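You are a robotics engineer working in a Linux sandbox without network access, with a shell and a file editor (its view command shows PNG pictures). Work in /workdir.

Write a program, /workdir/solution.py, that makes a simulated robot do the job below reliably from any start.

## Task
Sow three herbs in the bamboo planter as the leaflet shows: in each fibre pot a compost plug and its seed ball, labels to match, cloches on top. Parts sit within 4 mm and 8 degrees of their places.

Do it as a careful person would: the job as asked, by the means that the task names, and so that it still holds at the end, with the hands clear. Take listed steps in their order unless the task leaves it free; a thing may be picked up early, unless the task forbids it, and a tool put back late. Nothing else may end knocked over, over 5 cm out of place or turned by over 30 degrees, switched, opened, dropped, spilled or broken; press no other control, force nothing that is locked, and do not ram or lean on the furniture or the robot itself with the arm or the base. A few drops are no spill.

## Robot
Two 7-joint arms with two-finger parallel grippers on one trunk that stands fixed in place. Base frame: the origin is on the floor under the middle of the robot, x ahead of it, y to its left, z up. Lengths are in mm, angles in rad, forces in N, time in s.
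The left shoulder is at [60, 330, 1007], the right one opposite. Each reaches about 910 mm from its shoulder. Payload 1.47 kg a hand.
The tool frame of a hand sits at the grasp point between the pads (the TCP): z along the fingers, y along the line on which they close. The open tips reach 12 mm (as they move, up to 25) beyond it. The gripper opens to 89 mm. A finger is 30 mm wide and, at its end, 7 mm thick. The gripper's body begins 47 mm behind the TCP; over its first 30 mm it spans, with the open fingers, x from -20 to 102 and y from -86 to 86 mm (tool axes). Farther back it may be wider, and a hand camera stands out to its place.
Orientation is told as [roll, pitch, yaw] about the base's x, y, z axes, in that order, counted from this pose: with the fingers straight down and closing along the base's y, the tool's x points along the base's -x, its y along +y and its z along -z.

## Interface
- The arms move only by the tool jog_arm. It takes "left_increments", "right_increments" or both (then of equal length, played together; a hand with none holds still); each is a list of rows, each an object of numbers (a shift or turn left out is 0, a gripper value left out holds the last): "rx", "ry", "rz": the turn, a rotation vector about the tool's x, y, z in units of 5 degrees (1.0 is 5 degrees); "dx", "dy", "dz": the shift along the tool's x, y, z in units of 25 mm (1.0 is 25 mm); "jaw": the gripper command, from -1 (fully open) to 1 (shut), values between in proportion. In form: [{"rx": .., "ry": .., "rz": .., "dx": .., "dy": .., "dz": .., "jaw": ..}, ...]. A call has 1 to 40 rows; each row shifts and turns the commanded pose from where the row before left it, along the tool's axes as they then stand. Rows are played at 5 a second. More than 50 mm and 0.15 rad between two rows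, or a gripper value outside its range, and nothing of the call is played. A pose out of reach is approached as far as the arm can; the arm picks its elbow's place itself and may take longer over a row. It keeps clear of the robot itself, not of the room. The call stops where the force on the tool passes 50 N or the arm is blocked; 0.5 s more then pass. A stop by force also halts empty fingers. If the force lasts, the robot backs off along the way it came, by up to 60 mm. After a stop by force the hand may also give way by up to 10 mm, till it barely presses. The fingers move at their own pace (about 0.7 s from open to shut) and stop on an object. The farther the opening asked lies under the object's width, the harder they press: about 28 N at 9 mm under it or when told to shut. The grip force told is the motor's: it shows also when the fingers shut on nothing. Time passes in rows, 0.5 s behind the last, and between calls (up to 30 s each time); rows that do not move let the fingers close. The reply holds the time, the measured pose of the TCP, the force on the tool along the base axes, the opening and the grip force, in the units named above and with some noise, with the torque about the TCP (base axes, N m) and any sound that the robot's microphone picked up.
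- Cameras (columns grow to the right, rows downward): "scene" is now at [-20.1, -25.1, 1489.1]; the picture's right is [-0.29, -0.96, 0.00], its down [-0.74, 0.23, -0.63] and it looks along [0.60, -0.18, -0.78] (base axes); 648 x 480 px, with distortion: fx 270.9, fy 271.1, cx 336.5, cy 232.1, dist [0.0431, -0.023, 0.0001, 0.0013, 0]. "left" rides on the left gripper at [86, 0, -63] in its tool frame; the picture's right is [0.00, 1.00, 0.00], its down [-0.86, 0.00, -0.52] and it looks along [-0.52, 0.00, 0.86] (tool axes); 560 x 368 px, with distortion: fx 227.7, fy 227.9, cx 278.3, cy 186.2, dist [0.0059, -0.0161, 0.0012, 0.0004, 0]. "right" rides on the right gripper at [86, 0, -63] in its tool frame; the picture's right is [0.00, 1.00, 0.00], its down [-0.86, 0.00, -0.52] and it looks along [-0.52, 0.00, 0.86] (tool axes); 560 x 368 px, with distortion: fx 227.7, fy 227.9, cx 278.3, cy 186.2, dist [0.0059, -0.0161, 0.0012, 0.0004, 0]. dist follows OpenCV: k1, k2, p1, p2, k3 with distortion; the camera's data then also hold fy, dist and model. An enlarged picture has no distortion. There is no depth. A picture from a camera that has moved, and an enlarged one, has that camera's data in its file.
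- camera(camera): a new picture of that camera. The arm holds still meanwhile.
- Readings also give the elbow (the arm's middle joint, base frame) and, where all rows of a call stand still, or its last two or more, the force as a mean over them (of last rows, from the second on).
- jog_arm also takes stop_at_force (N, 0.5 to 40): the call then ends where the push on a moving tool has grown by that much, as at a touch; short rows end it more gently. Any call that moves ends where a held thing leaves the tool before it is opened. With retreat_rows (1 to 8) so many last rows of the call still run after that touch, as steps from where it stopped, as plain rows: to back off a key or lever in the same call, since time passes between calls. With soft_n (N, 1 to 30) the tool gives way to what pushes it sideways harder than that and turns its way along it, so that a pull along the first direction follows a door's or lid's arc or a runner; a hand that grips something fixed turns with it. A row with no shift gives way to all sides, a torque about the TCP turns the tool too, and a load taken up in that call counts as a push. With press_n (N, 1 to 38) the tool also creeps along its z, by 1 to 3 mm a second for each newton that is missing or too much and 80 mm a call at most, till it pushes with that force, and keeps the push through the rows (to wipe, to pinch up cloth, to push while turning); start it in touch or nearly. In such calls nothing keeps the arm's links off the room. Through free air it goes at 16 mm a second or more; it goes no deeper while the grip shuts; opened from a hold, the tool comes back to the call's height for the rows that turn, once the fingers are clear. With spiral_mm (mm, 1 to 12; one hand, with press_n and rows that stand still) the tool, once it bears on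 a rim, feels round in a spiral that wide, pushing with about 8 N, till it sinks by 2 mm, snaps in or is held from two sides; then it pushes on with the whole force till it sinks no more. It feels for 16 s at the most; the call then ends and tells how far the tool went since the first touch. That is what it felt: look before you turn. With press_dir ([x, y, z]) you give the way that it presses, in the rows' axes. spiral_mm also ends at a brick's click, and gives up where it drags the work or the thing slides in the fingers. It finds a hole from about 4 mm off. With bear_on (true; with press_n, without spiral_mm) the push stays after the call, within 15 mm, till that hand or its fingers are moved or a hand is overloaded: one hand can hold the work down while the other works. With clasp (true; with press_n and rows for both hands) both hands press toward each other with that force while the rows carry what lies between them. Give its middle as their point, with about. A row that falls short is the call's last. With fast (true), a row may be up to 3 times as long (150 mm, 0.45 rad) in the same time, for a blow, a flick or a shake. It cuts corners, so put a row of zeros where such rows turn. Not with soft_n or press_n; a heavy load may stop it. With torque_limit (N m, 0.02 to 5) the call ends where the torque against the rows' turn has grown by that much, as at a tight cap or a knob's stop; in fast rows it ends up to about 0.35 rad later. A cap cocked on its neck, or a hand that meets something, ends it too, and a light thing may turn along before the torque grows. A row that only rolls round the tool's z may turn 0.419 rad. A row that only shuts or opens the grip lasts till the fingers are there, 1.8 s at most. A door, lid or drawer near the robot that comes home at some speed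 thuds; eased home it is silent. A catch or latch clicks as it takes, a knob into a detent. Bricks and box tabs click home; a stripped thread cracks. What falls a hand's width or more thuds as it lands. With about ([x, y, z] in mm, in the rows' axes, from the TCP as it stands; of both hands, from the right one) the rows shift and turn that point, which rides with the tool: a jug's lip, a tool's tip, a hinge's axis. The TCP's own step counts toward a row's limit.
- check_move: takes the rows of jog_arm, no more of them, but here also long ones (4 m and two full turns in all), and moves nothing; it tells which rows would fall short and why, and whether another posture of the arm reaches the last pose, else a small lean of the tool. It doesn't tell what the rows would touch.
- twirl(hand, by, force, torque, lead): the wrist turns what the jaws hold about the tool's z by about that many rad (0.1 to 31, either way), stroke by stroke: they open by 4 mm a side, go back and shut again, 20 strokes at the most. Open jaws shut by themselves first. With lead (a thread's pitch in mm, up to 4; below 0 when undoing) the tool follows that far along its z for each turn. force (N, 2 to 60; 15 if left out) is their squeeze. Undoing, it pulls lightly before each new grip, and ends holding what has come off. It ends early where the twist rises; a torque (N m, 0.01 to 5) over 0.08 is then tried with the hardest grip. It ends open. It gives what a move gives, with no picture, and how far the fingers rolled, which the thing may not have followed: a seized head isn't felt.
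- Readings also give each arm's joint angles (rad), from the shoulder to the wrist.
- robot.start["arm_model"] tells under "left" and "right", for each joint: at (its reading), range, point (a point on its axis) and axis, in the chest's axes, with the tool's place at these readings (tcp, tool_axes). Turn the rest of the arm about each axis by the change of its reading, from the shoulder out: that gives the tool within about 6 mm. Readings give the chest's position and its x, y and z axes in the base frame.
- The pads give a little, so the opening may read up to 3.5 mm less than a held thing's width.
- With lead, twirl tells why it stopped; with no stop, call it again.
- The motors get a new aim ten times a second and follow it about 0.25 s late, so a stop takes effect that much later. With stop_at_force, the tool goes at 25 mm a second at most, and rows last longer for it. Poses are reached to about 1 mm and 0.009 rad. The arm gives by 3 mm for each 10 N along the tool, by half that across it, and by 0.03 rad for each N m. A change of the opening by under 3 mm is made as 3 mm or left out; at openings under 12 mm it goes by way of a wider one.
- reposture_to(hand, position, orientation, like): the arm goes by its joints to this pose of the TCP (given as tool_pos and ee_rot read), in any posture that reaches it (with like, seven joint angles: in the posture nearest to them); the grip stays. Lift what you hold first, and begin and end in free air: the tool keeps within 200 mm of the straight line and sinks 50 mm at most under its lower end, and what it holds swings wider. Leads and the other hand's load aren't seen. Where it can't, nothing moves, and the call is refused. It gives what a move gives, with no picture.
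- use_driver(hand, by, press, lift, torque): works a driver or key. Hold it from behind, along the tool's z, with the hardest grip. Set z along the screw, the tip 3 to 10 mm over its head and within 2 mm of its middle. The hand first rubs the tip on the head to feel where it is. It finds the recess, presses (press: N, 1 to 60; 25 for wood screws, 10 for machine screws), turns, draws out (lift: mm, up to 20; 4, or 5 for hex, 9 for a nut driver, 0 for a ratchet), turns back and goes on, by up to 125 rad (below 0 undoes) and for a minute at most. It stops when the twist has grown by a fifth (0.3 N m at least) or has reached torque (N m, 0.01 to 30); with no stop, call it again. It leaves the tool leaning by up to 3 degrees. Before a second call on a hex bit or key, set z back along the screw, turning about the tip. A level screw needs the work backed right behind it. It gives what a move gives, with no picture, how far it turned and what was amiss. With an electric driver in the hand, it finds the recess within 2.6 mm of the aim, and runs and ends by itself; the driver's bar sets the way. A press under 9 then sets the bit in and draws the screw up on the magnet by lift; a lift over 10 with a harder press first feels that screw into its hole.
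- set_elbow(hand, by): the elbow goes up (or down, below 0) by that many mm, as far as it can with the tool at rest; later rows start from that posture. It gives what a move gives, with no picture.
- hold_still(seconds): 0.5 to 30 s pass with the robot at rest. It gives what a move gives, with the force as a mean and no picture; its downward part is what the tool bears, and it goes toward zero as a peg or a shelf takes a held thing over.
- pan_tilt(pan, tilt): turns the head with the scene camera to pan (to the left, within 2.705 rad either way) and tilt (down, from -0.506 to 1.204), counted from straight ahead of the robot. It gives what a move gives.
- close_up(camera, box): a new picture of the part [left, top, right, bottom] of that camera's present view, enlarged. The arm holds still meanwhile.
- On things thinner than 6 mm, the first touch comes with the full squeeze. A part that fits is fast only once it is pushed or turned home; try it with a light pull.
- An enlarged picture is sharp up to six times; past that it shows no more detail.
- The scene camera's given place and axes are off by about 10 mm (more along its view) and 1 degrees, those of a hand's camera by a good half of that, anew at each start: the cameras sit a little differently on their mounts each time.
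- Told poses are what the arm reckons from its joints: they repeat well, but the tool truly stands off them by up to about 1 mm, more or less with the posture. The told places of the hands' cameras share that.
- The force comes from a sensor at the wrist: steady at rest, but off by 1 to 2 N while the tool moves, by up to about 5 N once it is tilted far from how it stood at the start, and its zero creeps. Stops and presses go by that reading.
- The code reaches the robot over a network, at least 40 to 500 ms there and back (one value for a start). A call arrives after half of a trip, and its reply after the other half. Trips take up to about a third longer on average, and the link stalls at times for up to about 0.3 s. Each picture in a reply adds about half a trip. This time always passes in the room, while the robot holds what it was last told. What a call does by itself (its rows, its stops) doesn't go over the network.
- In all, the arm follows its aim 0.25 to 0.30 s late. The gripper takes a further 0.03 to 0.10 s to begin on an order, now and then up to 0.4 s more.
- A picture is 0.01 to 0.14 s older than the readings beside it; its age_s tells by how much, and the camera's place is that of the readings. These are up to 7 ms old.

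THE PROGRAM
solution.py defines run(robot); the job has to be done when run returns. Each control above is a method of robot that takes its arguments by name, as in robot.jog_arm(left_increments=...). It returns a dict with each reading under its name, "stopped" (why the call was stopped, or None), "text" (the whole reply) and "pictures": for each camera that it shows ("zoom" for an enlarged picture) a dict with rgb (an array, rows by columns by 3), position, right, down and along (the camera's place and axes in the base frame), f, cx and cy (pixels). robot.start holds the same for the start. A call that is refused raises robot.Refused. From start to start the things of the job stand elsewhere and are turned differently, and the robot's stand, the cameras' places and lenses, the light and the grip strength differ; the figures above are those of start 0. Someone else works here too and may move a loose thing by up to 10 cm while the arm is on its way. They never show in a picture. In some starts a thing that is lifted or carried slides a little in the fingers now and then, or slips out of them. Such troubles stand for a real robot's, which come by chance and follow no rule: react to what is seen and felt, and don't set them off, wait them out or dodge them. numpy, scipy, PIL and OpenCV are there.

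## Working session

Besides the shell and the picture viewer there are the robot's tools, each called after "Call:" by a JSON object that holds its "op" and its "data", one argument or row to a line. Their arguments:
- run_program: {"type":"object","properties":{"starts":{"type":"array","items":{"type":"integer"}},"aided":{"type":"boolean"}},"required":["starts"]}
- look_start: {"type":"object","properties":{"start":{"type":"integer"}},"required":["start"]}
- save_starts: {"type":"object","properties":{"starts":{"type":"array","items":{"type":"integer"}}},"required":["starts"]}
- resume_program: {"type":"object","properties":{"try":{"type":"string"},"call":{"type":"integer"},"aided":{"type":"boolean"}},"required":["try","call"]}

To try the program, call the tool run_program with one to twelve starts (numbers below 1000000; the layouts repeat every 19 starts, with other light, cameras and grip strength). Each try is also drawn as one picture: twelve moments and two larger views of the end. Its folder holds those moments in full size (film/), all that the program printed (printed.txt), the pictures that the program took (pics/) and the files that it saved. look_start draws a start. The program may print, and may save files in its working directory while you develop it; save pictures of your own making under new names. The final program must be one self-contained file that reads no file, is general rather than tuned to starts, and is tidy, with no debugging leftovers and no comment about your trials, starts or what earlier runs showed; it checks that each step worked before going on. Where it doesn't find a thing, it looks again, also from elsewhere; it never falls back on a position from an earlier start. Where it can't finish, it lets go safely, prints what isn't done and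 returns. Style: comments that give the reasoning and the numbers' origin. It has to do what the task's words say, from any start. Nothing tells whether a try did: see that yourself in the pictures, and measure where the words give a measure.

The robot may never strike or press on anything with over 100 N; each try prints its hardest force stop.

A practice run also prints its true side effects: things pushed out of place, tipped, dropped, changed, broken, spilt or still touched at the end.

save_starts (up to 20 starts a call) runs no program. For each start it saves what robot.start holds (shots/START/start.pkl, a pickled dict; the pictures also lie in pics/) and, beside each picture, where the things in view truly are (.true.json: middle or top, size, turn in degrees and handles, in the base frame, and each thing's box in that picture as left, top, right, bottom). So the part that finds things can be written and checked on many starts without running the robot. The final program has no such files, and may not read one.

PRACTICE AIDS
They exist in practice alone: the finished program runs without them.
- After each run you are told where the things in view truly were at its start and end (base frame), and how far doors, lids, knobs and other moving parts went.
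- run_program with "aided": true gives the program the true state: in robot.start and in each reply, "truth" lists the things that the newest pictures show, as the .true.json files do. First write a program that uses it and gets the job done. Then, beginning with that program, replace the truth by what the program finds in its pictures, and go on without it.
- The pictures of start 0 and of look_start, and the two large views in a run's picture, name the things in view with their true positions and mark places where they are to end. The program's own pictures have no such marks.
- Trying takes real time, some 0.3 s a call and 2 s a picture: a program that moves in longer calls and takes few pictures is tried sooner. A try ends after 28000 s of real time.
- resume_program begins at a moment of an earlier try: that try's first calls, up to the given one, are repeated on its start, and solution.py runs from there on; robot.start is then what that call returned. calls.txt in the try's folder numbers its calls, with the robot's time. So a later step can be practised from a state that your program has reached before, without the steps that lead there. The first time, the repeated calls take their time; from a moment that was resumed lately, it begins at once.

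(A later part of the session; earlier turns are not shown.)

```bash
cd /workdir && ls && cat build.sh && wc -l src/*.py && cat src/a_head.py src/b_view.py
```

```text
aided1.py
aided2.py
base.py
build.sh
cal.pkl
debug.py
dl.py
ds.py
dv.py
lay.py
lib.py
m0.png
m1.png
m2.png
meas.py
mont.py
pics
runs
shots
show.py
solution.py
src
src_v1
start0
t_cal.py
t_find.py
t_geo.py
t_head.py
t_head2.py
t_hold.py
t_lab.py
t_leaf.py
t_rel.py
t_shape.py
t_slot.py
t_x.py
cat src/[a-z]_*.py > solution.py
[ "$1" = dev ] && cat debug.py >> solution.py
python -c "import ast;ast.parse(open('solution.py').read())"; wc -l solution.py
  209 src/a_head.py
  368 src/b_view.py
  227 src/c_parts.py
  132 src/d_arm.py
  552 src/e_job.py
 1488 total
"""Sow three herbs in the bamboo planter, in the leaflet's order: pots, compost plugs,
seed balls, labels, cloches.

The right arm does the work and the left one is parked.  The head camera gives a first
survey.  The hand camera, calibrated on the planter, measures each part just before it is
gripped, again in the hand over its place, and once more after it has been let go.
Lengths are in mm, forces in N, headings and pitches in degrees, in the base frame.
"""
import copy
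import functools
import itertools
from dataclasses import dataclass, field

import cv2
import numpy as np
from scipy.ndimage import map_coordinates, maximum_filter
from scipy.optimize import least_squares
from scipy.spatial.transform import Rotation

UP = np.array([0.0, 0.0, 1.0])

# The planter in its own frame: origin in the middle of its top, x along it from the first
# herb to the last, y towards the label slots.  Sizes are taken from enlarged pictures.
PLANTER_HALF = np.array([138.0, 58.15])
PLANTER_HEIGHT = 34.0
STATIONS = (-88.0, 0.0, 88.0)
WELL_Y, WELL_RADIUS = -10.8, 25.6
SLOT_Y, SLOT_HALF = 46.15, np.array([8.8, 1.8])
TABLE_Z = 740.0  # for the head camera's survey; the hand camera then measures it

# The leaflet's board, 428 x 303 and leaning back by 31 degrees, from the middle of its foot.
LEAFLET = np.array([[-214.0, 0, 0], [214.0, 0, 0], [214.0, 156.0, 260.0], [-214.0, 156.0, 260.0]])


# ---------------------------------------------------------------------------- geometry

def turn(axis, degrees):
    return Rotation.from_euler(axis, degrees, degrees=True).as_matrix()


def unit(v):
    return v / np.linalg.norm(v, axis=-1, keepdims=True)


def wrap(degrees):
    return (degrees + 180.0) % 360.0 - 180.0


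def bearing(v):
    return float(np.degrees(np.arctan2(v[1], v[0])))


@dataclass
class Pose:
    """A place and a set of axes (the columns of R)."""
    p: np.ndarray
    R: np.ndarray = field(default_factory=lambda: np.eye(3))

    def __call__(self, points):
        return np.asarray(points, float) @ self.R.T + self.p

    def __matmul__(self, other):
        return Pose(self(other.p), self.R @ other.R)

    def inverse(self):
        return Pose(-self.R.T @ self.p, self.R.T)

    def shifted(self, by):
        return Pose(self.p + np.asarray(by, float), self.R)

    def nudged(self, step, pivot=(0.0, 0.0, 0.0)):
        """Shifted by step[:3] and turned by step[3:] (degrees) about a point of its own."""
        spin = Rotation.from_rotvec(step[3:], degrees=True).as_matrix()
        centre = self(pivot)
        return Pose(centre + step[:3] + spin @ (self.p - centre), spin @ self.R)

    @property
    def yaw(self):
        return bearing(self.R[:, 0])

    @property
    def tilt(self):
        return float(np.degrees(np.arccos(np.clip(self.R[2, 2], -1.0, 1.0))))


def upright(x, y, z, yaw=0.0):
    return Pose(np.array([x, y, z], float), turn("z", yaw))


def circle(radius, z, count=48, centre=(0.0, 0.0)):
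    a = np.linspace(0.0, 2 * np.pi, count, endpoint=False)
    return np.column_stack([centre[0] + radius * np.cos(a), centre[1] + radius * np.sin(a),
                            np.full(count, float(z))])


def lathe(*rings):
    """Points of a round body, from (radius, height) pairs."""
    return np.vstack([circle(radius, z) for radius, z in rings])


def rectangle(half, z=0.0, centre=(0.0, 0.0)):
    signs = np.array([[-1, -1], [1, -1], [1, 1], [-1, 1]])
    return np.column_stack([signs * half + centre, np.full(4, float(z))])


def box_corners(low, high):
    return np.array([[x, y, z] for x in (low[0], high[0]) for y in (low[1], high[1])
                     for z in (low[2], high[2])], float)


def trace(loop, spacing):
    """Evenly spread points on a closed polygon, and the direction of travel at each."""
    sides = np.roll(loop, -1, axis=0) - loop
    ends = np.cumsum(np.linalg.norm(sides, axis=1))
    count = max(8, int(ends[-1] / spacing))
    along = (np.arange(count) + 0.5) * ends[-1] / count
    side = np.searchsorted(ends, along)
    ahead = unit(sides[side])
    return loop[side] + sides[side] - ahead * (ends[side] - along)[:, None], ahead


# ---------------------------------------------------------------------------- the hand

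FULL_OPENING = 89.0
SHOULDER = np.array([60.0, -330.0, 1007.0])
FINGERS_DOWN = np.diag([-1.0, 1.0, -1.0])


def hand_axes(heading, pitch):
    """Fingers down, then leant by pitch towards the camera's side.  At heading 0 the
    camera is on the robot's side of the hand."""
    return turn("z", heading) @ turn("y", pitch) @ FINGERS_DOWN


def fingertip(opening):
    """How far the tips reach beyond the TCP: they swing on 55 mm links, from 12 mm when
    wide open to 25 mm at an opening of 18 mm."""
    return np.sqrt(55.0 ** 2 - (opening / 2 - 9.0) ** 2) - 30.0


def hand_boxes(opening):
    """The hand as boxes (low corner, high corner) in the tool frame; the first six are the
    fingers and their links.  Measured on pictures of the hand from the side."""
    tip, half = fingertip(opening), opening / 2
    elbow = 58.0 + 0.32 * opening
    boxes = []
    for near, far, wide, top, bottom in ((half, half + 7.0, 15.0, tip - 42.0, tip),
                                         (half, half + 14.0, 15.0, tip - 47.0, tip - 14.0),
                                         (half, elbow, 18.0, -90.0, tip - 45.0)):
        boxes.append(((-wide, near, top), (wide, far, bottom)))
        boxes.append(((-wide, -far, top), (wide, -near, bottom)))
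    boxes.append(((-22.0, -52.0, -77.0), (22.0, 52.0, -47.0)))     # body
    boxes.append(((-40.0, -52.0, -160.0), (40.0, 52.0, -77.0)))
    boxes.append(((20.0, -18.0, -110.0), (103.0, 18.0, -47.0)))    # camera and bracket
    boxes.append(((-52.0, -52.0, -290.0), (52.0, 52.0, -160.0)))   # wrist
    return boxes


def clearance(tool, boxes, points):
    """The least distance from boxes that ride with the tool to any of the points."""
    local = tool.inverse()(points)[:, None]
    low, high = np.array(boxes).transpose(1, 0, 2)
    return float(np.linalg.norm(np.maximum(np.maximum(low - local, local - high), 0), axis=2).min())


@dataclass
class Stance:
    """A pose of the hand with its fingers closing along a level line."""
    p: np.ndarray
    heading: float
    pitch: float = 0.0

    def __post_init__(self):
        # The last joint cannot swing the camera past the side of the shoulder.  Counting
        # headings from there makes each turn take the way round that is open.
        self.outward = bearing(self.p - SHOULDER)
        self.heading = self.outward + (self.heading - self.outward) % 360.0

    @classmethod
    def of(cls, pose):
        return cls(pose.p, bearing(pose.R[:, 1]) - 90.0,
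                   float(np.degrees(np.arctan2(pose.R[2, 0], -pose.R[2, 2]))))

    @property
    def pose(self):
        return Pose(self.p, hand_axes(self.heading, self.pitch))

    def raised(self, by):
        return Stance(self.p + by * UP, self.heading, self.pitch)

    def aside(self, by):
        return Stance(self.pose([0.0, by, 0.0]), self.heading, self.pitch)

    def spare_reach(self):
        """How much farther the arm could stretch.  From the arm's model: 649 mm from the
        shoulder to a wrist joint that lies 247 mm behind the TCP and 76 mm off its axis."""
        if abs(self.heading - self.outward - 180.0) > 150.0:
            return -np.inf
        axis = self.pose.R[:, 2]
        wrist = self.p - 247.0 * axis - SHOULDER
        along = wrist @ axis
        return 649.0 - np.hypot(along, np.linalg.norm(wrist - along * axis) - 76.0)

    def steps_to(self, goal, pace):
        """Stances on the straight way, at most pace mm and 7 degrees apart."""
        shift, swing, tip = goal.p - self.p, goal.heading - self.heading, goal.pitch - self.pitch
        count = int(max(np.linalg.norm(shift) / pace, np.hypot(swing, tip) / 7.0)) + 1
        return [Stance(self.p + t * shift, self.heading + t * swing, self.pitch + t * tip)
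                for t in np.arange(1, count + 1) / count]


# ---------------------------------------------------------------------------- pictures

class View:
    """A picture together with its camera."""

    def __init__(self, picture, mount=None, gains=1.0):
        self.rgb = picture["rgb"].astype(np.float32) * np.asarray(gains, np.float32)
        axes = np.column_stack([picture["right"], picture["down"], picture["along"]])
        self.told = Pose(np.array(picture["position"], float),
                         Rotation.from_matrix(axes).as_matrix())
        self.camera = self.told if mount is None else self.told @ mount
        self.focal = np.array([picture["f"], picture.get("fy", picture["f"])], float)
        self.centre = np.array([picture["cx"], picture["cy"]], float)
        self.distortion = np.array(picture.get("dist", np.zeros(5)), float)
        self.size = np.array(self.rgb.shape[1::-1])
        self.free = np.ones(self.rgb.shape[:2], np.float32)  # 0 where something hides the view
        self.maps = {}

    def rebalance(self, gains):
        self.rgb, self.maps = self.rgb * np.asarray(gains, np.float32), {}

    def project(self, points):
        local = (np.asarray(points, float) - self.camera.p) @ self.camera.R
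        depth = np.maximum(local[..., 2], 1.0)
        x, y = local[..., 0] / depth, local[..., 1] / depth
        k1, k2, p1, p2, k3 = self.distortion
        r2 = np.minimum(x * x + y * y, 2.5)  # the lens model holds only inside the picture
        k = 1 + r2 * (k1 + r2 * (k2 + r2 * k3))
        return self.centre + self.focal * np.stack(
            [x * k + 2 * p1 * x * y + p2 * (r2 + 2 * x * x),
             y * k + p1 * (r2 + 2 * y * y) + 2 * p2 * x * y], axis=-1)

    def scale(self, point):
        """Pixels to the millimetre at that point."""
        return self.focal[0] / max((point - self.camera.p) @ self.camera.R[:, 2], 20.0)

    def hide(self, points, margin=2.0):
        """Rule out the part of the picture that a convex body covers, margin mm wider."""
        local = (points - self.camera.p) @ self.camera.R
        if local[:, 2].min() < 5.0:
            return
        hull = cv2.convexHull(np.clip(self.project(points), -2e4, 2e4).round().astype(np.int32))
        cv2.fillConvexPoly(self.free, hull, 0.0)
        if margin > 0:
            width = max(1, int(2 * margin * self.scale(points.mean(axis=0))))
            cv2.polylines(self.free, [hull], True, 0.0, width)

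    def without(self, bodies):
        """The same picture with those bodies ruled out as well."""
        view = copy.copy(self)
        view.free = self.free.copy()
        for points in bodies:
            view.hide(points)
        return view

    def map(self, feature):
        if feature not in self.maps:
            self.maps[feature] = feature(cv2.GaussianBlur(self.rgb, (0, 0), 0.7))
        return self.maps[feature]

    @staticmethod
    def sample(image, pixels):
        """The image at those pixels, 0 outside it."""
        at = [pixels[..., 1], pixels[..., 0]]
        if image.ndim == 2:
            return map_coordinates(image, at, order=1)
        return np.stack([map_coordinates(image[..., c], at, order=1)
                         for c in range(image.shape[2])], axis=-1)

    def sees(self, points):
        return self.sample(self.free, self.project(points)) > 0.99

    def plan(self, image, middle, half, cell):
        """The image redrawn on the level square round middle, and the place of each cell."""
        steps = np.arange(-half, half + cell / 2, cell)
        x, y = np.meshgrid(steps, steps)
        places = middle + np.stack([x, y, np.zeros_like(x)], axis=-1)
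        pixels = np.clip(self.project(places), -1e4, 1e4).astype(np.float32)
        return cv2.remap(image, pixels[..., 0], pixels[..., 1], cv2.INTER_LINEAR), places


# Feature maps: each is high on its part and low round it.  All but the first are ratios or
# logarithms, so that shade and exposure drop out.  The constants keep the grain of dark
# areas down.

def ratio(rgb, a, b):
    return (rgb[..., a] - rgb[..., b]) / (rgb[..., a] + rgb[..., b] + 12.0)


def bamboo(rgb):
    return (rgb[..., 0] - rgb[..., 2]) / 120.0


def tan(rgb):
    """A pot is brighter than what lies round it in some channel, or warmer in colour."""
    return np.dstack([np.log(rgb + 10.0), 1.5 * ratio(rgb, 0, 2)])


def paper(rgb):
    return np.log(rgb.min(axis=2) + 10.0)


def light(rgb):
    return np.log(rgb.mean(axis=2) + 10.0)


def dark(rgb):
    return -light(rgb)


def glass(rgb):
    return ratio(rgb, 2, 0)


def fibre(rgb):
    """The pots' tan lies between the table's grey (ratio 0.1) and the bamboo (0.43)."""
    return -np.abs(ratio(rgb, 0, 2) - 0.29)


def red(rgb):
    return np.maximum(ratio(rgb, 0, 1) - 0.5 * np.abs(ratio(rgb, 1, 2)) - 0.05, 0)


def yellow(rgb):
    """Yellow paint has red and green nearly level (ratio 0.07); bamboo has 0.14 or more."""
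    return np.maximum(ratio(rgb, 1, 2) - 2.0 * np.abs(ratio(rgb, 0, 1) - 0.05) - 0.1, 0)


def blue(rgb):
    return np.maximum(glass(rgb) + 0.1, 0)


def green(rgb):
    return np.maximum(np.minimum(ratio(rgb, 1, 0), ratio(rgb, 1, 2)), 0)


@functools.cache
def unprinted(colour):
    """That colour's map with a label's lettering filled in; its strokes are under 9 px wide."""
    stamp = cv2.getStructuringElement(cv2.MORPH_ELLIPSE, (11, 11))
    return lambda rgb: cv2.morphologyEx(colour(rgb), cv2.MORPH_CLOSE, stamp)


HERBS = (red, yellow, blue)  # basil, dill, parsley: the leaflet's order from left to right


# ---------------------------------------------------------------------------- outlines

@dataclass
class Edge:
    """Points of a part's outline, in the part's frame.  Seen from the camera, the side that
    is high in the feature map lies to the left of the direction of travel."""
    points: np.ndarray
    ahead: np.ndarray
    feature: object
    contrast: float  # the least step in the map that counts as this edge

    def where(self, keep):
        return Edge(self.points[keep], self.ahead[keep], self.feature, self.contrast)


def silhouette(view, pose, body, feature, contrast, spacing=2.0, behind=None):
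    """The outline of a convex body, without what the convex body "behind" covers."""
    def hull(points):
        return cv2.convexHull(view.project(pose(points)).astype(np.float32), clockwise=True,
                              returnPoints=False).ravel()

    edge = Edge(*trace(body[hull(body)], spacing), feature, contrast)
    if behind is None:
        return edge
    cover = view.project(pose(behind[hull(behind)])).astype(np.float32)
    return edge.where(np.array([cv2.pointPolygonTest(cover, tuple(pixel), False) < 0
                                for pixel in view.project(pose(edge.points))]))


@dataclass
class Fit:
    pose: Pose
    match: float  # share of the outline in view that was found where the pose puts it
    seen: float   # share of the outline that is in view


def search_edge(view, edge, pose, reach):
    """Look across the outline, reach mm to either side, for the step that belongs to it."""
    points = pose(edge.points)
    pixels = view.project(points)
    ahead = view.project(points + 0.1 * edge.ahead @ pose.R.T) - pixels
    outward = unit(np.column_stack([-ahead[:, 1], ahead[:, 0]]) + 1e-12)
    scale = view.scale(points.mean(axis=0))
    span = max(reach * scale, 2.0)
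    pace = max(0.5, span / 24)
    gap = int(round(max(1.5, 0.3 * scale) / pace)) or 1
    count = int(span / pace) + gap + 1
    offsets = np.arange(-count, count + 1) * pace
    lines = pixels[:, None] + offsets[:, None] * outward[:, None]
    profile = view.sample(view.map(edge.feature), lines)
    drop = profile[:, :-2 * gap] - profile[:, 2 * gap:]
    if drop.ndim == 3:
        drop = drop.max(axis=2)
    free = view.sample(view.free, lines) > 0.99
    drop *= free[:, :-2 * gap] & free[:, 2 * gap:]
    offsets = offsets[gap:-gap]
    peak = (drop[:, 1:-1] >= drop[:, :-2]) & (drop[:, 1:-1] >= drop[:, 2:])
    # Of several steps prefer the near one, so that a neighbour's edge does not capture it.
    merit = peak * np.minimum(drop[:, 1:-1], 4 * edge.contrast) \
        * np.exp(-0.7 * (offsets[1:-1] / span) ** 2)
    best = merit.argmax(axis=1) + 1
    rows = np.arange(len(best))
    before, at, after = (drop[rows, best + k] for k in (-1, 0, 1))
    fine = 0.5 * (before - after) / np.minimum(before - 2 * at + after, -1e-6)
    found = pixels + (offsets[best] + np.clip(fine, -1, 1) * pace)[:, None] * outward
    seen = free[:, count - gap] & free[:, count + gap]
    return found, outward / scale, seen & (at > edge.contrast) & (merit.max(axis=1) > 0), seen


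def fit_outline(views, outline, start, moves, reaches, slack=0.8, pivot=(0.0, 0.0, 0.0)):
    """Move a part until its outline lies on the edges in the pictures.

    outline(view, pose) lists the part's edges.  The rows of moves are the shifts and turns
    that are allowed (see Pose.nudged), each as large as it is expected to be at most.
    The search narrows through reaches; an edge within slack mm counts as a match.
    """
    moves = np.asarray(moves, float)
    amounts = np.zeros(len(moves))
    for reach in reaches:
        pose = start.nudged(amounts @ moves, pivot)
        edges = [(view, edge) for view in views for edge in outline(view, pose) if len(edge.points)]
        if not edges:
            return Fit(pose, 0.0, 0.0)
        found, normals, good, seen = (np.concatenate(column) for column in zip(
            *[search_edge(view, edge, pose, reach) for view, edge in edges]))
        if good.sum() < 6:
            return Fit(pose, 0.0, float(seen.mean()))

        def misses(values):
            moved = start.nudged(values @ moves, pivot)
            pixels = np.vstack([view.project(moved(edge.points)) for view, edge in edges])
            return ((pixels - found) * normals).sum(axis=1)[good]

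        for spread in (0.6, 0.3, 0.15):  # Gauss-Newton, trusting outliers less each time
            miss = misses(amounts)
            slopes = np.column_stack([(misses(amounts + 1e-4 * e) - miss) / 1e-4
                                      for e in np.eye(len(moves))])
            weights = 1.0 / (1.0 + (miss / max(spread * reach, 0.3 * slack)) ** 2) ** 2
            weighted = slopes.T * weights
            amounts = amounts - np.linalg.solve(weighted @ slopes + np.eye(len(moves)),
                                                weighted @ miss + amounts)
    slack = max(slack, 1.1 / views[0].scale(start.p))  # never finer than a pixel
    match = (np.abs(misses(amounts)) < slack).sum() / max(seen.sum(), 1)
    return Fit(start.nudged(amounts @ moves, pivot), float(match), float(seen.mean()))


def freedom(x=0.0, y=0.0, z=0.0, lean=0.0, yaw=0.0):
    """Moves for fit_outline along and about the base's axes."""
    sizes = np.array([x, y, z, lean, lean, yaw])
    return np.diag(sizes)[sizes > 0]


# ---------------------------------------------------------------------------- the planter

def planter_outline(empty_wells):
    border = Edge(*trace(rectangle(PLANTER_HALF), 4.0), bamboo, 0.10)
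    holes = [Edge(*trace(rectangle(SLOT_HALF, 0, (x, SLOT_Y))[::-1], 1.0), bamboo, 0.10)
             for x in STATIONS]
    if empty_wells:
        holes += [Edge(*trace(circle(WELL_RADIUS, 0, 96, (x, WELL_Y))[::-1], 3.0), bamboo, 0.10)
                  for x in STATIONS]

    def outline(view, pose):
        # A side that shows as a narrow strip would be taken for a part of the top.
        eye = pose.inverse()(view.camera.p)
        strip = ((eye - border.points) * np.cross(border.ahead, UP)).sum(axis=1) \
            * PLANTER_HEIGHT / eye[2]
        return [border.where((strip < 0.0) | (strip > 5.0))] + holes

    return outline


def find_planter(view, middle, half, empty_wells=True):
    """Search the level square round middle for the planter's top; its fit, or None."""
    cell = 4.0
    image, places = view.plan(np.clip(view.map(bamboo), 0, 1) * view.free, middle, half, cell)
    steps = np.arange(-44, 45) * cell
    x, y = np.meshgrid(steps, steps)
    guesses = []
    for yaw in range(0, 360, 5):
        local = np.stack([x, y, 0 * x], axis=-1) @ turn("z", yaw)
        outside = (np.abs(local[..., :2]) - PLANTER_HALF).max(axis=-1)
        top = outside < 0
        for station in STATIONS:
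            top &= np.hypot(local[..., 0] - station, local[..., 1] - WELL_Y) > WELL_RADIUS
        rest = ~top & (outside < 20.0)
        score = cv2.filter2D(image, -1, (top / top.sum() - rest / rest.sum()).astype(np.float32),
                             borderType=cv2.BORDER_CONSTANT)
        guesses.append((score.max(), upright(*places.reshape(-1, 3)[score.argmax()], yaw)))
    fits = []
    for _, guess in sorted(guesses, key=lambda g: -g[0])[:3]:
        for flip in (0.0, 180.0):  # only the slots and the wells' offset tell its front
            fits.append(fit_outline([view], planter_outline(empty_wells),
                                    upright(*guess.p, guess.yaw + flip),
                                    freedom(30, 30, 15, 2, 15), (14, 10, 6, 3, 1.5)))
    best = max(fits, key=lambda fit: fit.match)
    return best if best.match > 0.55 and best.seen > 0.4 else None


def white_balance(view, planter):
    """Gains that bring the bamboo to its usual colour, which takes out a camera's cast."""
    spots = planter([[x, y, 0] for x in np.arange(-130, 131, 5) for y in (-52, -44, 24, 32, 40)])
    colour = np.median(view.sample(view.rgb, view.project(spots[view.sees(spots)])), axis=0)
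    gains = np.array([190.0, 141.0, 73.0]) / colour
    return gains / gains[1]


def solve_mount(sightings):
    """How the hand camera really sits, from (told camera pose, planter as seen from that
    camera) pairs: the mount that makes all of them show one level planter.
    Returns the mount, the planter and each sighting's misfit."""
    corners = rectangle(PLANTER_HALF)
    first = sightings[0][0] @ sightings[0][1]

    def unpack(v):
        return Pose(v[:3], Rotation.from_rotvec(v[3:6], degrees=True).as_matrix()), upright(*v[6:])

    def misfits(v):
        mount, planter = unpack(v)
        return np.array([(told @ mount @ seen)(corners) - planter(corners)
                         for told, seen in sightings])

    # The mount is off by some 6 mm and 0.6 degrees, a told pose by some 0.6 mm.
    v = least_squares(lambda v: np.r_[misfits(v).ravel() / 0.6, v[:3] / 6.0, v[3:6] / 0.6],
                      np.r_[np.zeros(6), first.p, first.yaw], loss="soft_l1", f_scale=2.0).x
    return (*unpack(v), np.linalg.norm(misfits(v), axis=2).mean(axis=1))


def read_herbs(view, planter):
    """The herbs' colours from station to station, from the dots on the planter's front.
    None if this picture does not show them."""
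    x, z = np.meshgrid(np.arange(-44.0, 44.0), np.arange(-26.0, -8.0))
    amounts = np.zeros((3, 3))
    for i, station in enumerate(STATIONS):
        front = planter(np.stack([x + station, 0 * x - PLANTER_HALF[1], z], axis=-1))
        for j, colour in enumerate(HERBS):
            amounts[i, j] = (view.sample(view.map(colour), view.project(front)) > 0.2).sum()
    order = amounts.argmax(axis=0)
    if len(set(order)) < 3 or amounts.max(axis=0).min() < 40:  # a dot covers some 150 mm2
        return None
    return [HERBS[j] for j in np.argsort(order)]


def find_leaflet(view, planter):
    """The leaflet, which stands somewhere behind the planter and faces about the same way."""
    points, ahead = trace(LEAFLET, 25.0)
    inward = np.cross(unit(np.cross(*np.diff(LEAFLET[:3], axis=0))), ahead)
    image = cv2.GaussianBlur(cv2.dilate(view.map(paper), np.ones((3, 3))), (0, 0), 1.5)
    x, y = np.meshgrid(np.arange(-280, 281, 10), np.arange(40, 360, 10))
    feet = planter(np.stack([x, y, 0 * x - PLANTER_HEIGHT], axis=-1)).reshape(-1, 1, 3)
    guesses = []
    for yaw in planter.yaw + np.arange(-48, 49, 3):
        inside, outside = (view.sample(image, view.project(
            feet + (points + step * inward) @ turn("z", yaw).T)) for step in (9.0, -14.0))
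        score = np.clip(inside - outside, -0.3, 0.3).mean(axis=1)
        guesses.append((score.max(), upright(*feet[score.argmax(), 0], yaw)))
    border = [Edge(*trace(LEAFLET, 8.0), paper, 0.12)]
    fit = fit_outline([view], lambda view, pose: border, max(guesses, key=lambda g: g[0])[1],
                      freedom(20, 20, yaw=10), (20, 12, 6, 4), slack=4.0)
    return fit.pose if fit.match > 0.5 else None
```

```bash
cd /workdir && cat src/c_parts.py
```

```text
# ---------------------------------------------------------------------------- the parts

STRAIGHT = 8.0  # up to this tilt, the task counts a part as upright


class Part:
    """A part of the kit.  Its frame starts in the middle of its foot, with z up its axis.
    The shapes were fitted to enlarged pictures of the parts."""
    name = ""
    body = None       # points whose convex hull holds the part
    stand = 0.0       # height of its foot over the table, as the kit is laid out
    marks = ()        # (feature, height, inner and outer radius) of rings that stand out
    least_mark = 0.0  # how clearly they do so at the least
    least_match = 0.6
    toppled = None    # on its side: (feature, a point's height on its axis, its radius there)

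    seat = (WELL_Y, 0.0)  # y and z of its foot in the planter's frame, once in place
    buried = 0.0          # so much of it is out of sight there
    entry = 0.0           # from this height over the seat on, something surrounds it
    drop = 0.0            # it is let go this high over the seat

    jaws = ()        # openings: to come down round it, to hold it, to let it go
    width = 0.0      # where it is gripped
    pinch = 0.0      # height of the fingertips on it
    room = 1.0       # how much lower a corner of pitched fingers may reach

    def __init__(self, colour=None, pose=None):
        self.colour, self.pose = colour, pose
        self.station = None  # index of the station that it sits at
        self.held = False
        self.sunk = 0.0      # so much of it, from the foot up, is out of sight now

    def __str__(self):
        return f"{self.colour.__name__} {self.name}" if self.colour else self.name

    @property
    def height(self):
        return self.body[:, 2].max()

    @property
    def middle(self):
        return self.pose([0.0, 0.0, self.height / 2])

    def edges(self, view, pose):
        raise NotImplementedError

    def outline(self, view, pose):
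        return [edge.where(edge.points[:, 2] >= self.sunk) for edge in self.edges(view, pose)]

    def fit(self, views, start, moves, reach, pivot=None):
        """Fit it near start, searching reach mm wide at first and 1 mm at last."""
        reaches = np.geomspace(reach, 1.0, 2 + int(np.log2(reach) * 1.3))
        return fit_outline(views, self.outline, start, moves, reaches,
                           pivot=(0.0, 0.0, self.sunk if pivot is None else pivot))

    def locate(self, views, start, reach):
        """Fit it where it rests, at about the height and the tilt of start."""
        return self.fit(views, start, freedom(10, 10, 0.5, yaw=10), reach)

    def headings(self, pose):
        """Headings of the hand at which the fingers fit it."""
        if pose.tilt > STRAIGHT:
            return np.array([0.0, 180.0]) + bearing(pose.R[:, 2])
        return np.arange(0.0, 360.0, 15.0)

    def straightened(self):
        """Its pose once the fingers have closed on it, which takes out a slight lean."""
        if self.pose.tilt > STRAIGHT:
            return self.pose
        return upright(*self.pose([0.0, 0.0, self.pinch]) - self.pinch * UP, self.pose.yaw)

    def grip(self, pitch):
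        """Its pose in the tool frame when it is taken upright at that pitch.  Its axis runs
        through the middle of the fingertips, or nearer to their low corner if that would
        reach too deep."""
        aside = np.sign(pitch) * min(0.0, self.room / (abs(np.sin(np.radians(pitch))) + 1e-6) - 15)
        axes = hand_axes(0.0, pitch).T
        return Pose(np.array([aside, 0.0, fingertip(self.width)]) - self.pinch * axes[:, 2], axes)


class Pot(Part):
    name = "fibre pot"
    wall, rim = lathe((19.8, 0), (28.8, 56)), lathe((31.7, 57.4), (31.2, 59.0))
    body = np.vstack([wall, rim])
    marks, least_mark = ((light, 58.5, 29.0, 32.0),), 0.10
    toppled = (fibre, 34.0, 26.0)
    seat, buried, entry = (WELL_Y, -26.0), 34.0, 26.0
    # The rim gives 1.3 mm to the newton and cracks at 47 mm.  This holds it at 51 mm with 8 N.
    jaws, width, pinch, room = (78.0, 48.5, 70.0), 51.0, 35.0, 4.0

    def edges(self, view, pose):
        oval = np.array([1.0, self.width / 62.0 if self.held else 1.0, 1.0])
        wall, rim = self.wall * oval, self.rim * oval
        lip = Edge(*trace(circle(29.5, 59.0, 96)[::-1] * oval, 2.0), tan, 0.2)
        eye = pose.inverse()(view.camera.p)
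        # The lip shows against the shaded inside only on the camera's side.
        return [silhouette(view, pose, rim, tan, 0.12, behind=wall),
                silhouette(view, pose, wall, tan, 0.10, behind=rim),
                lip.where((lip.points[:, :2] @ eye[:2] > 0) & (eye[2] > self.height))]


class Plug(Part):
    name = "compost plug"
    body = lathe((15.1, 0), (22.5, 40.8), (21.0, 43))
    marks, least_mark = ((dark, 26.0, 0.0, 22.0),), 0.35
    toppled = (dark, 24.0, 19.0)
    # The fingers do not fit into the pot beside it: they stop 1 mm over the rim.
    seat, buried, entry, drop = (WELL_Y, -23.0), 36.0, 55.0, 19.0
    jaws, width, pinch = (60.0, 40.0, 52.0), 44.0, 37.0

    def edges(self, view, pose):
        eye = pose.inverse()(view.camera.p)
        shape = silhouette(view, pose, self.body, dark, 0.2)
        if self.sunk:  # in the pot, a black gap borders it on the camera's side
            shape = shape.where(shape.points[:, :2] @ eye[:2] < 0)
        hole = Edge(*trace(circle(10.4, 41.0, 96), 1.5), dark, 0.15)
        return [shape, hole] if eye[2] > 80.0 else [shape]


class Ball(Part):
    name = "seed ball"
    body = lathe(*[(9 * np.sin(a), 9 - 9 * np.cos(a)) for a in np.linspace(0.01, np.pi, 13)])
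    stand, least_mark, least_match = 12.0, 0.15, 0.8
    # The fingers stop 1 mm over the plug, and the ball falls into its hollow.
    seat, buried, entry, drop = (WELL_Y, 8.0), 8.0, 24.0, 8.0
    jaws, width, pinch = (34.0, 13.0, 24.0), 17.0, 5.0

    @property
    def marks(self):
        return ((self.colour, 9.0, 0.0, 9.0),)

    def edges(self, view, pose):
        return [silhouette(view, pose, self.body, self.colour, 0.05, 1.0)]


class Label(Part):
    name = "label"
    body = np.array([[x, y, z] for y in (-1.1, 1.1) for x, z in
                     [(8 * np.cos(a), 85 + 8 * np.sin(a)) for a in np.linspace(0, np.pi, 9)]
                     + [(side, z) for side in (-8, 8) for z in (9, 35, 60)] + [(-2.5, 0), (2.5, 0)]])
    stand, least_mark = 8.0, 0.06
    seat, buried, entry = (SLOT_Y, -26.0), 26.0, 26.0
    jaws, width, pinch, room = (20.0, 0.0, 16.0), 2.0, 73.0, 15.0

    def __init__(self, colour=None, pose=None):
        super().__init__(colour, pose)
        self.sunk = 22.0  # in the block that holds the labels

    @property
    def marks(self):
        return [(self.colour, z, 0.0, 4.0) for z in (30.0, 45.0, 70.0, 88.0)]

    def edges(self, view, pose):
        shown = np.maximum(self.body, [-np.inf, -np.inf, self.sunk])
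        shape = silhouette(view, pose, shown, unprinted(self.colour), 0.04, 1.0)
        # Seen edge on, only its two short ends tell where it is along the line of sight.
        return [shape, shape.where(np.repeat(np.flatnonzero(abs(shape.ahead[:, 1]) > 0.8), 6))]

    def locate(self, views, start, reach):
        return max((self.fit(views, upright(*start.p, yaw), freedom(10, 10, 0.5, 2, 20), reach)
                    for yaw in range(0, 180, 30)), key=lambda fit: fit.match)

    def headings(self, pose):
        return np.array([0.0, 180.0]) + pose.yaw  # by its faces, which are printed alike


class Cloche(Part):
    name = "cloche"
    knob = lathe((8.8, 65.6), (8.8, 79.2), (7.8, 80))
    dome = lathe((39.1, 0), *[(37.7 * np.cos(a), 31.6 + 34.2 * np.sin(a))
                              for a in np.radians(np.arange(0, 80, 10))])
    body = np.vstack([knob, dome])
    marks, least_mark = ((green, 72.0, 0.0, 10.0),), 0.06
    entry = 32.0
    jaws, width, pinch, room = (44.0, 10.0, 40.0), 17.0, 67.0, 1.0

    def edges(self, view, pose):
        return [silhouette(view, pose, self.knob, green, 0.05, 1.0),
                silhouette(view, pose, self.dome, glass, 0.025, 3.0, behind=self.knob)]


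def find_marks(view, marks, least, middle, half):
    """The places in the level square round middle over which those marks stand out best."""
    cell = max(half / 200.0, 1.0)
    score = 0.0
    for feature, z, inner, outer in marks:
        image, places = view.plan(view.map(feature), middle + z * UP, half, cell)
        free = view.plan(view.free, middle + z * UP, half, cell)[0]
        steps = np.arange(-int((outer + 8) / cell), int((outer + 8) / cell) + 1) * cell
        r = np.hypot(*np.meshgrid(steps, steps))
        means, shown = [], 1.0
        for area in ((r >= inner) & (r <= outer),
                     (np.abs(r - outer - 5) <= 3) | (np.abs(r - inner + 5) <= 3)):
            kernel = (area / area.sum()).astype(np.float32)
            share = cv2.filter2D(free, -1, kernel)
            means.append(cv2.filter2D(image * free, -1, kernel) / np.maximum(share, 0.01))
            shown = shown * (share > 0.6)
        score = score + shown * (means[0] - means[1]) / len(marks)
    peaks = np.argwhere((score == maximum_filter(score, int(24 / cell))) & (score > least))
    return [np.r_[places[row, column, :2], middle[2]]
            for row, column in sorted(peaks, key=lambda peak: -score[tuple(peak)])[:8]]


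def find_standing(view, part, middle, half):
    """Fits of parts like this one that stand in the level square round middle."""
    fits = [part.locate([view], upright(*place), 8.0)
            for place in find_marks(view, part.marks, part.least_mark, middle, half)]
    return [fit for fit in fits if fit.match > part.least_match and fit.seen > 0.5]


def find_fallen(views, part, middle, half):
    """The same for a part that may also lean, lie on its side, or rest somewhat higher or
    lower than middle.  Pictures from two places tell its height."""
    starts = [part.locate(views[:1], upright(*place), 8.0).pose
              for place in find_marks(views[0], part.marks, part.least_mark, middle, half)]
    if part.toppled:
        feature, along, radius = part.toppled
        for place in find_marks(views[0], [(feature, radius, 0.0, radius)], 0.03, middle, half)[:4]:
            for direction in range(0, 360, 45):
                axes = turn("z", direction) @ turn("y", 79.0)  # both taper by 11 degrees
                starts.append(Pose(place + radius * UP - along * axes[:, 2], axes))
    lean = 0.0 if isinstance(part, Ball) else 10.0
    fits = [part.fit(views, start, freedom(10, 10, 10, lean, 2 * lean), 12.0, part.height / 2)
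            for start in starts]
    return [fit for fit in fits if fit.match > part.least_match and fit.seen > 0.5]
```

```bash
cd /workdir && cat src/d_arm.py
```

```text
# ---------------------------------------------------------------------------- the robot

class Setback(Exception):
    """A step did not work; the job may go on after a new look."""


def read_pose(reply, hand):
    return Pose(np.array(reply[f"{hand}_tool_pos"], float),
                Rotation.from_euler("xyz", reply[f"{hand}_ee_rot"]).as_matrix() @ FINGERS_DOWN)


def rows_through(start, poses):
    """Rows for jog_arm, in its units of 25 mm and 5 degrees."""
    rows = []
    for before, pose in zip([start] + poses, poses):
        step = before.inverse() @ pose
        values = np.r_[step.p / 25.0, Rotation.from_matrix(step.R).as_rotvec(degrees=True) / 5.0]
        rows.append(dict(zip(("dx", "dy", "dz", "rx", "ry", "rz"), values.tolist())))
    return rows


class Arm:
    """The right arm, its gripper and its camera."""

    def __init__(self, robot):
        self.robot = robot
        self.read(robot.start)
        self.aim = self.tool
        self.lens = View(robot.start["pictures"]["right"])
        self.camera_in_tool = self.tool.inverse() @ self.lens.told
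        self.mount, self.gains = None, 1.0  # set by the calibration
        self.load, self.grip = None, None   # the part in the hand and its pose there
        self.source = None                  # the stance at which it was taken

    def read(self, reply):
        self.tool = read_pose(reply, "right")
        self.opening, self.squeeze = reply["right_grip_width"], reply["right_grip_force"]
        return reply.get("stopped")

    @property
    def stance(self):
        return Stance.of(self.tool)

    def take_home_posture(self):
        """Elbow up and wrist unflipped, off to the right where the head sees past the arm.
        From this posture all of the table is reached without a change of branch."""
        self.read(self.robot.reposture_to(
            hand="right", position=[400.0, -560.0, 1100.0], orientation=[0.0, 0.0, 1.05],
            like=[-1.0, -0.2, 0.4, 1.9, 0.1, 1.5, 1.5]))
        self.aim = self.tool

    def set_jaws(self, opening):
        if abs(opening - self.opening) > 1.0:
            self.read(self.robot.jog_arm(
                right_increments=[{"jaw": float(1.0 - 2.0 * opening / FULL_OPENING)}]))

    def holds_something(self):
        """Empty fingers reach the opening asked without force, or shut on each other.  A soft
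        pot can make the force flicker, so a low reading is taken again."""
        if self.squeeze < 1.5:
            self.read(self.robot.hold_still(seconds=0.5))
        return self.squeeze > 1.5 and self.opening > 1.0

    def move(self, *goals, pace=40.0, touch=None):
        """Go straight from goal to goal and come to rest.  With touch, stop at that force.
        Returns whether the way was free."""
        poses = [step.pose for start, goal in zip((self.stance,) + goals, goals)
                 for step in start.steps_to(goal, pace)]
        poses += poses[-1:] * 2
        limit = {} if touch is None else {"stop_at_force": touch}
        while poses:
            # Rows go on from the last aim.  The joints stick within some 0.6 mm of it, so
            # only half of the last miss is made up for: all of it would set them hunting.
            miss = self.aim.inverse() @ self.tool
            half = Rotation.from_rotvec(Rotation.from_matrix(miss.R).as_rotvec() / 2).as_matrix()
            rows = rows_through(self.aim @ Pose(miss.p / 2, half), poses[:40])
            stopped = self.read(self.robot.jog_arm(right_increments=rows, **limit))
            self.aim = poses[:40][-1]
            stopped = stopped or np.linalg.norm(self.aim.p - self.tool.p) > 15.0
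            if stopped:
                self.aim = self.tool
            if self.load and not self.holds_something():
                raise Setback(f"the {self.load} slipped out of the fingers")
            if stopped:
                return False
            poses = poses[40:]
        return True

    def settle_at(self, goal, within=1.0, point=(0.0, 0.0, 0.0), along=np.eye(3)):
        """Bring a point of the tool to where it is at goal, to within so much along those
        directions."""
        for _ in range(6):
            miss = goal.pose(point) - self.tool(point)
            if np.linalg.norm(along @ miss) < within and np.linalg.norm(miss) < 1.5 \
                    and np.linalg.norm(goal.p - self.tool.p) < 1.5:
                return
            if not self.move(goal):
                raise Setback("the hand was stopped on its way")
        if np.linalg.norm(goal.p - self.tool.p) > 3.0:
            raise Setback("the hand did not get to its place")

    def look(self, at=None, span=None):
        """A picture from the hand: all of its view, or span mm of it round a point."""
        if at is None:
            picture = self.robot.camera(camera="right")["pictures"]["right"]
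        else:
            self.lens.camera = self.tool @ self.camera_in_tool @ (self.mount or Pose(np.zeros(3)))
            picture = close_up(self.robot, "right", self.lens, at, span)
        view = View(picture, self.mount, self.gains)
        self.tool = view.told @ self.camera_in_tool.inverse()
        for box in hand_boxes(self.opening)[:6]:
            view.hide(self.tool(box_corners(*box)), 2.0 if self.mount else 7.0)
        return view


def close_up(robot, camera, view, at, span):
    """An enlarged picture of what lies within span mm round a point of that camera's view."""
    size = view.size * np.clip(span * view.scale(at) / view.size[0], 1 / 6, 1.0)
    corner = np.clip(view.project(at) - size / 2, 0, view.size - size)
    box = [int(v) for v in np.r_[corner, corner + size]]
    return robot.close_up(camera=camera, box=box)["pictures"]["zoom"]


def park_left_arm(robot):
    """Straight out to its own side, at a height where nothing stands."""
    start = read_pose(robot.start, "left")
    goal = np.array([400.0, 330.0, 1100.0])
    count = int(np.linalg.norm(goal - start.p) / 40.0) + 1
    poses = [start.shifted((goal - start.p) * (i + 1) / count) for i in range(count)]
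    robot.jog_arm(left_increments=rows_through(start, poses))
```

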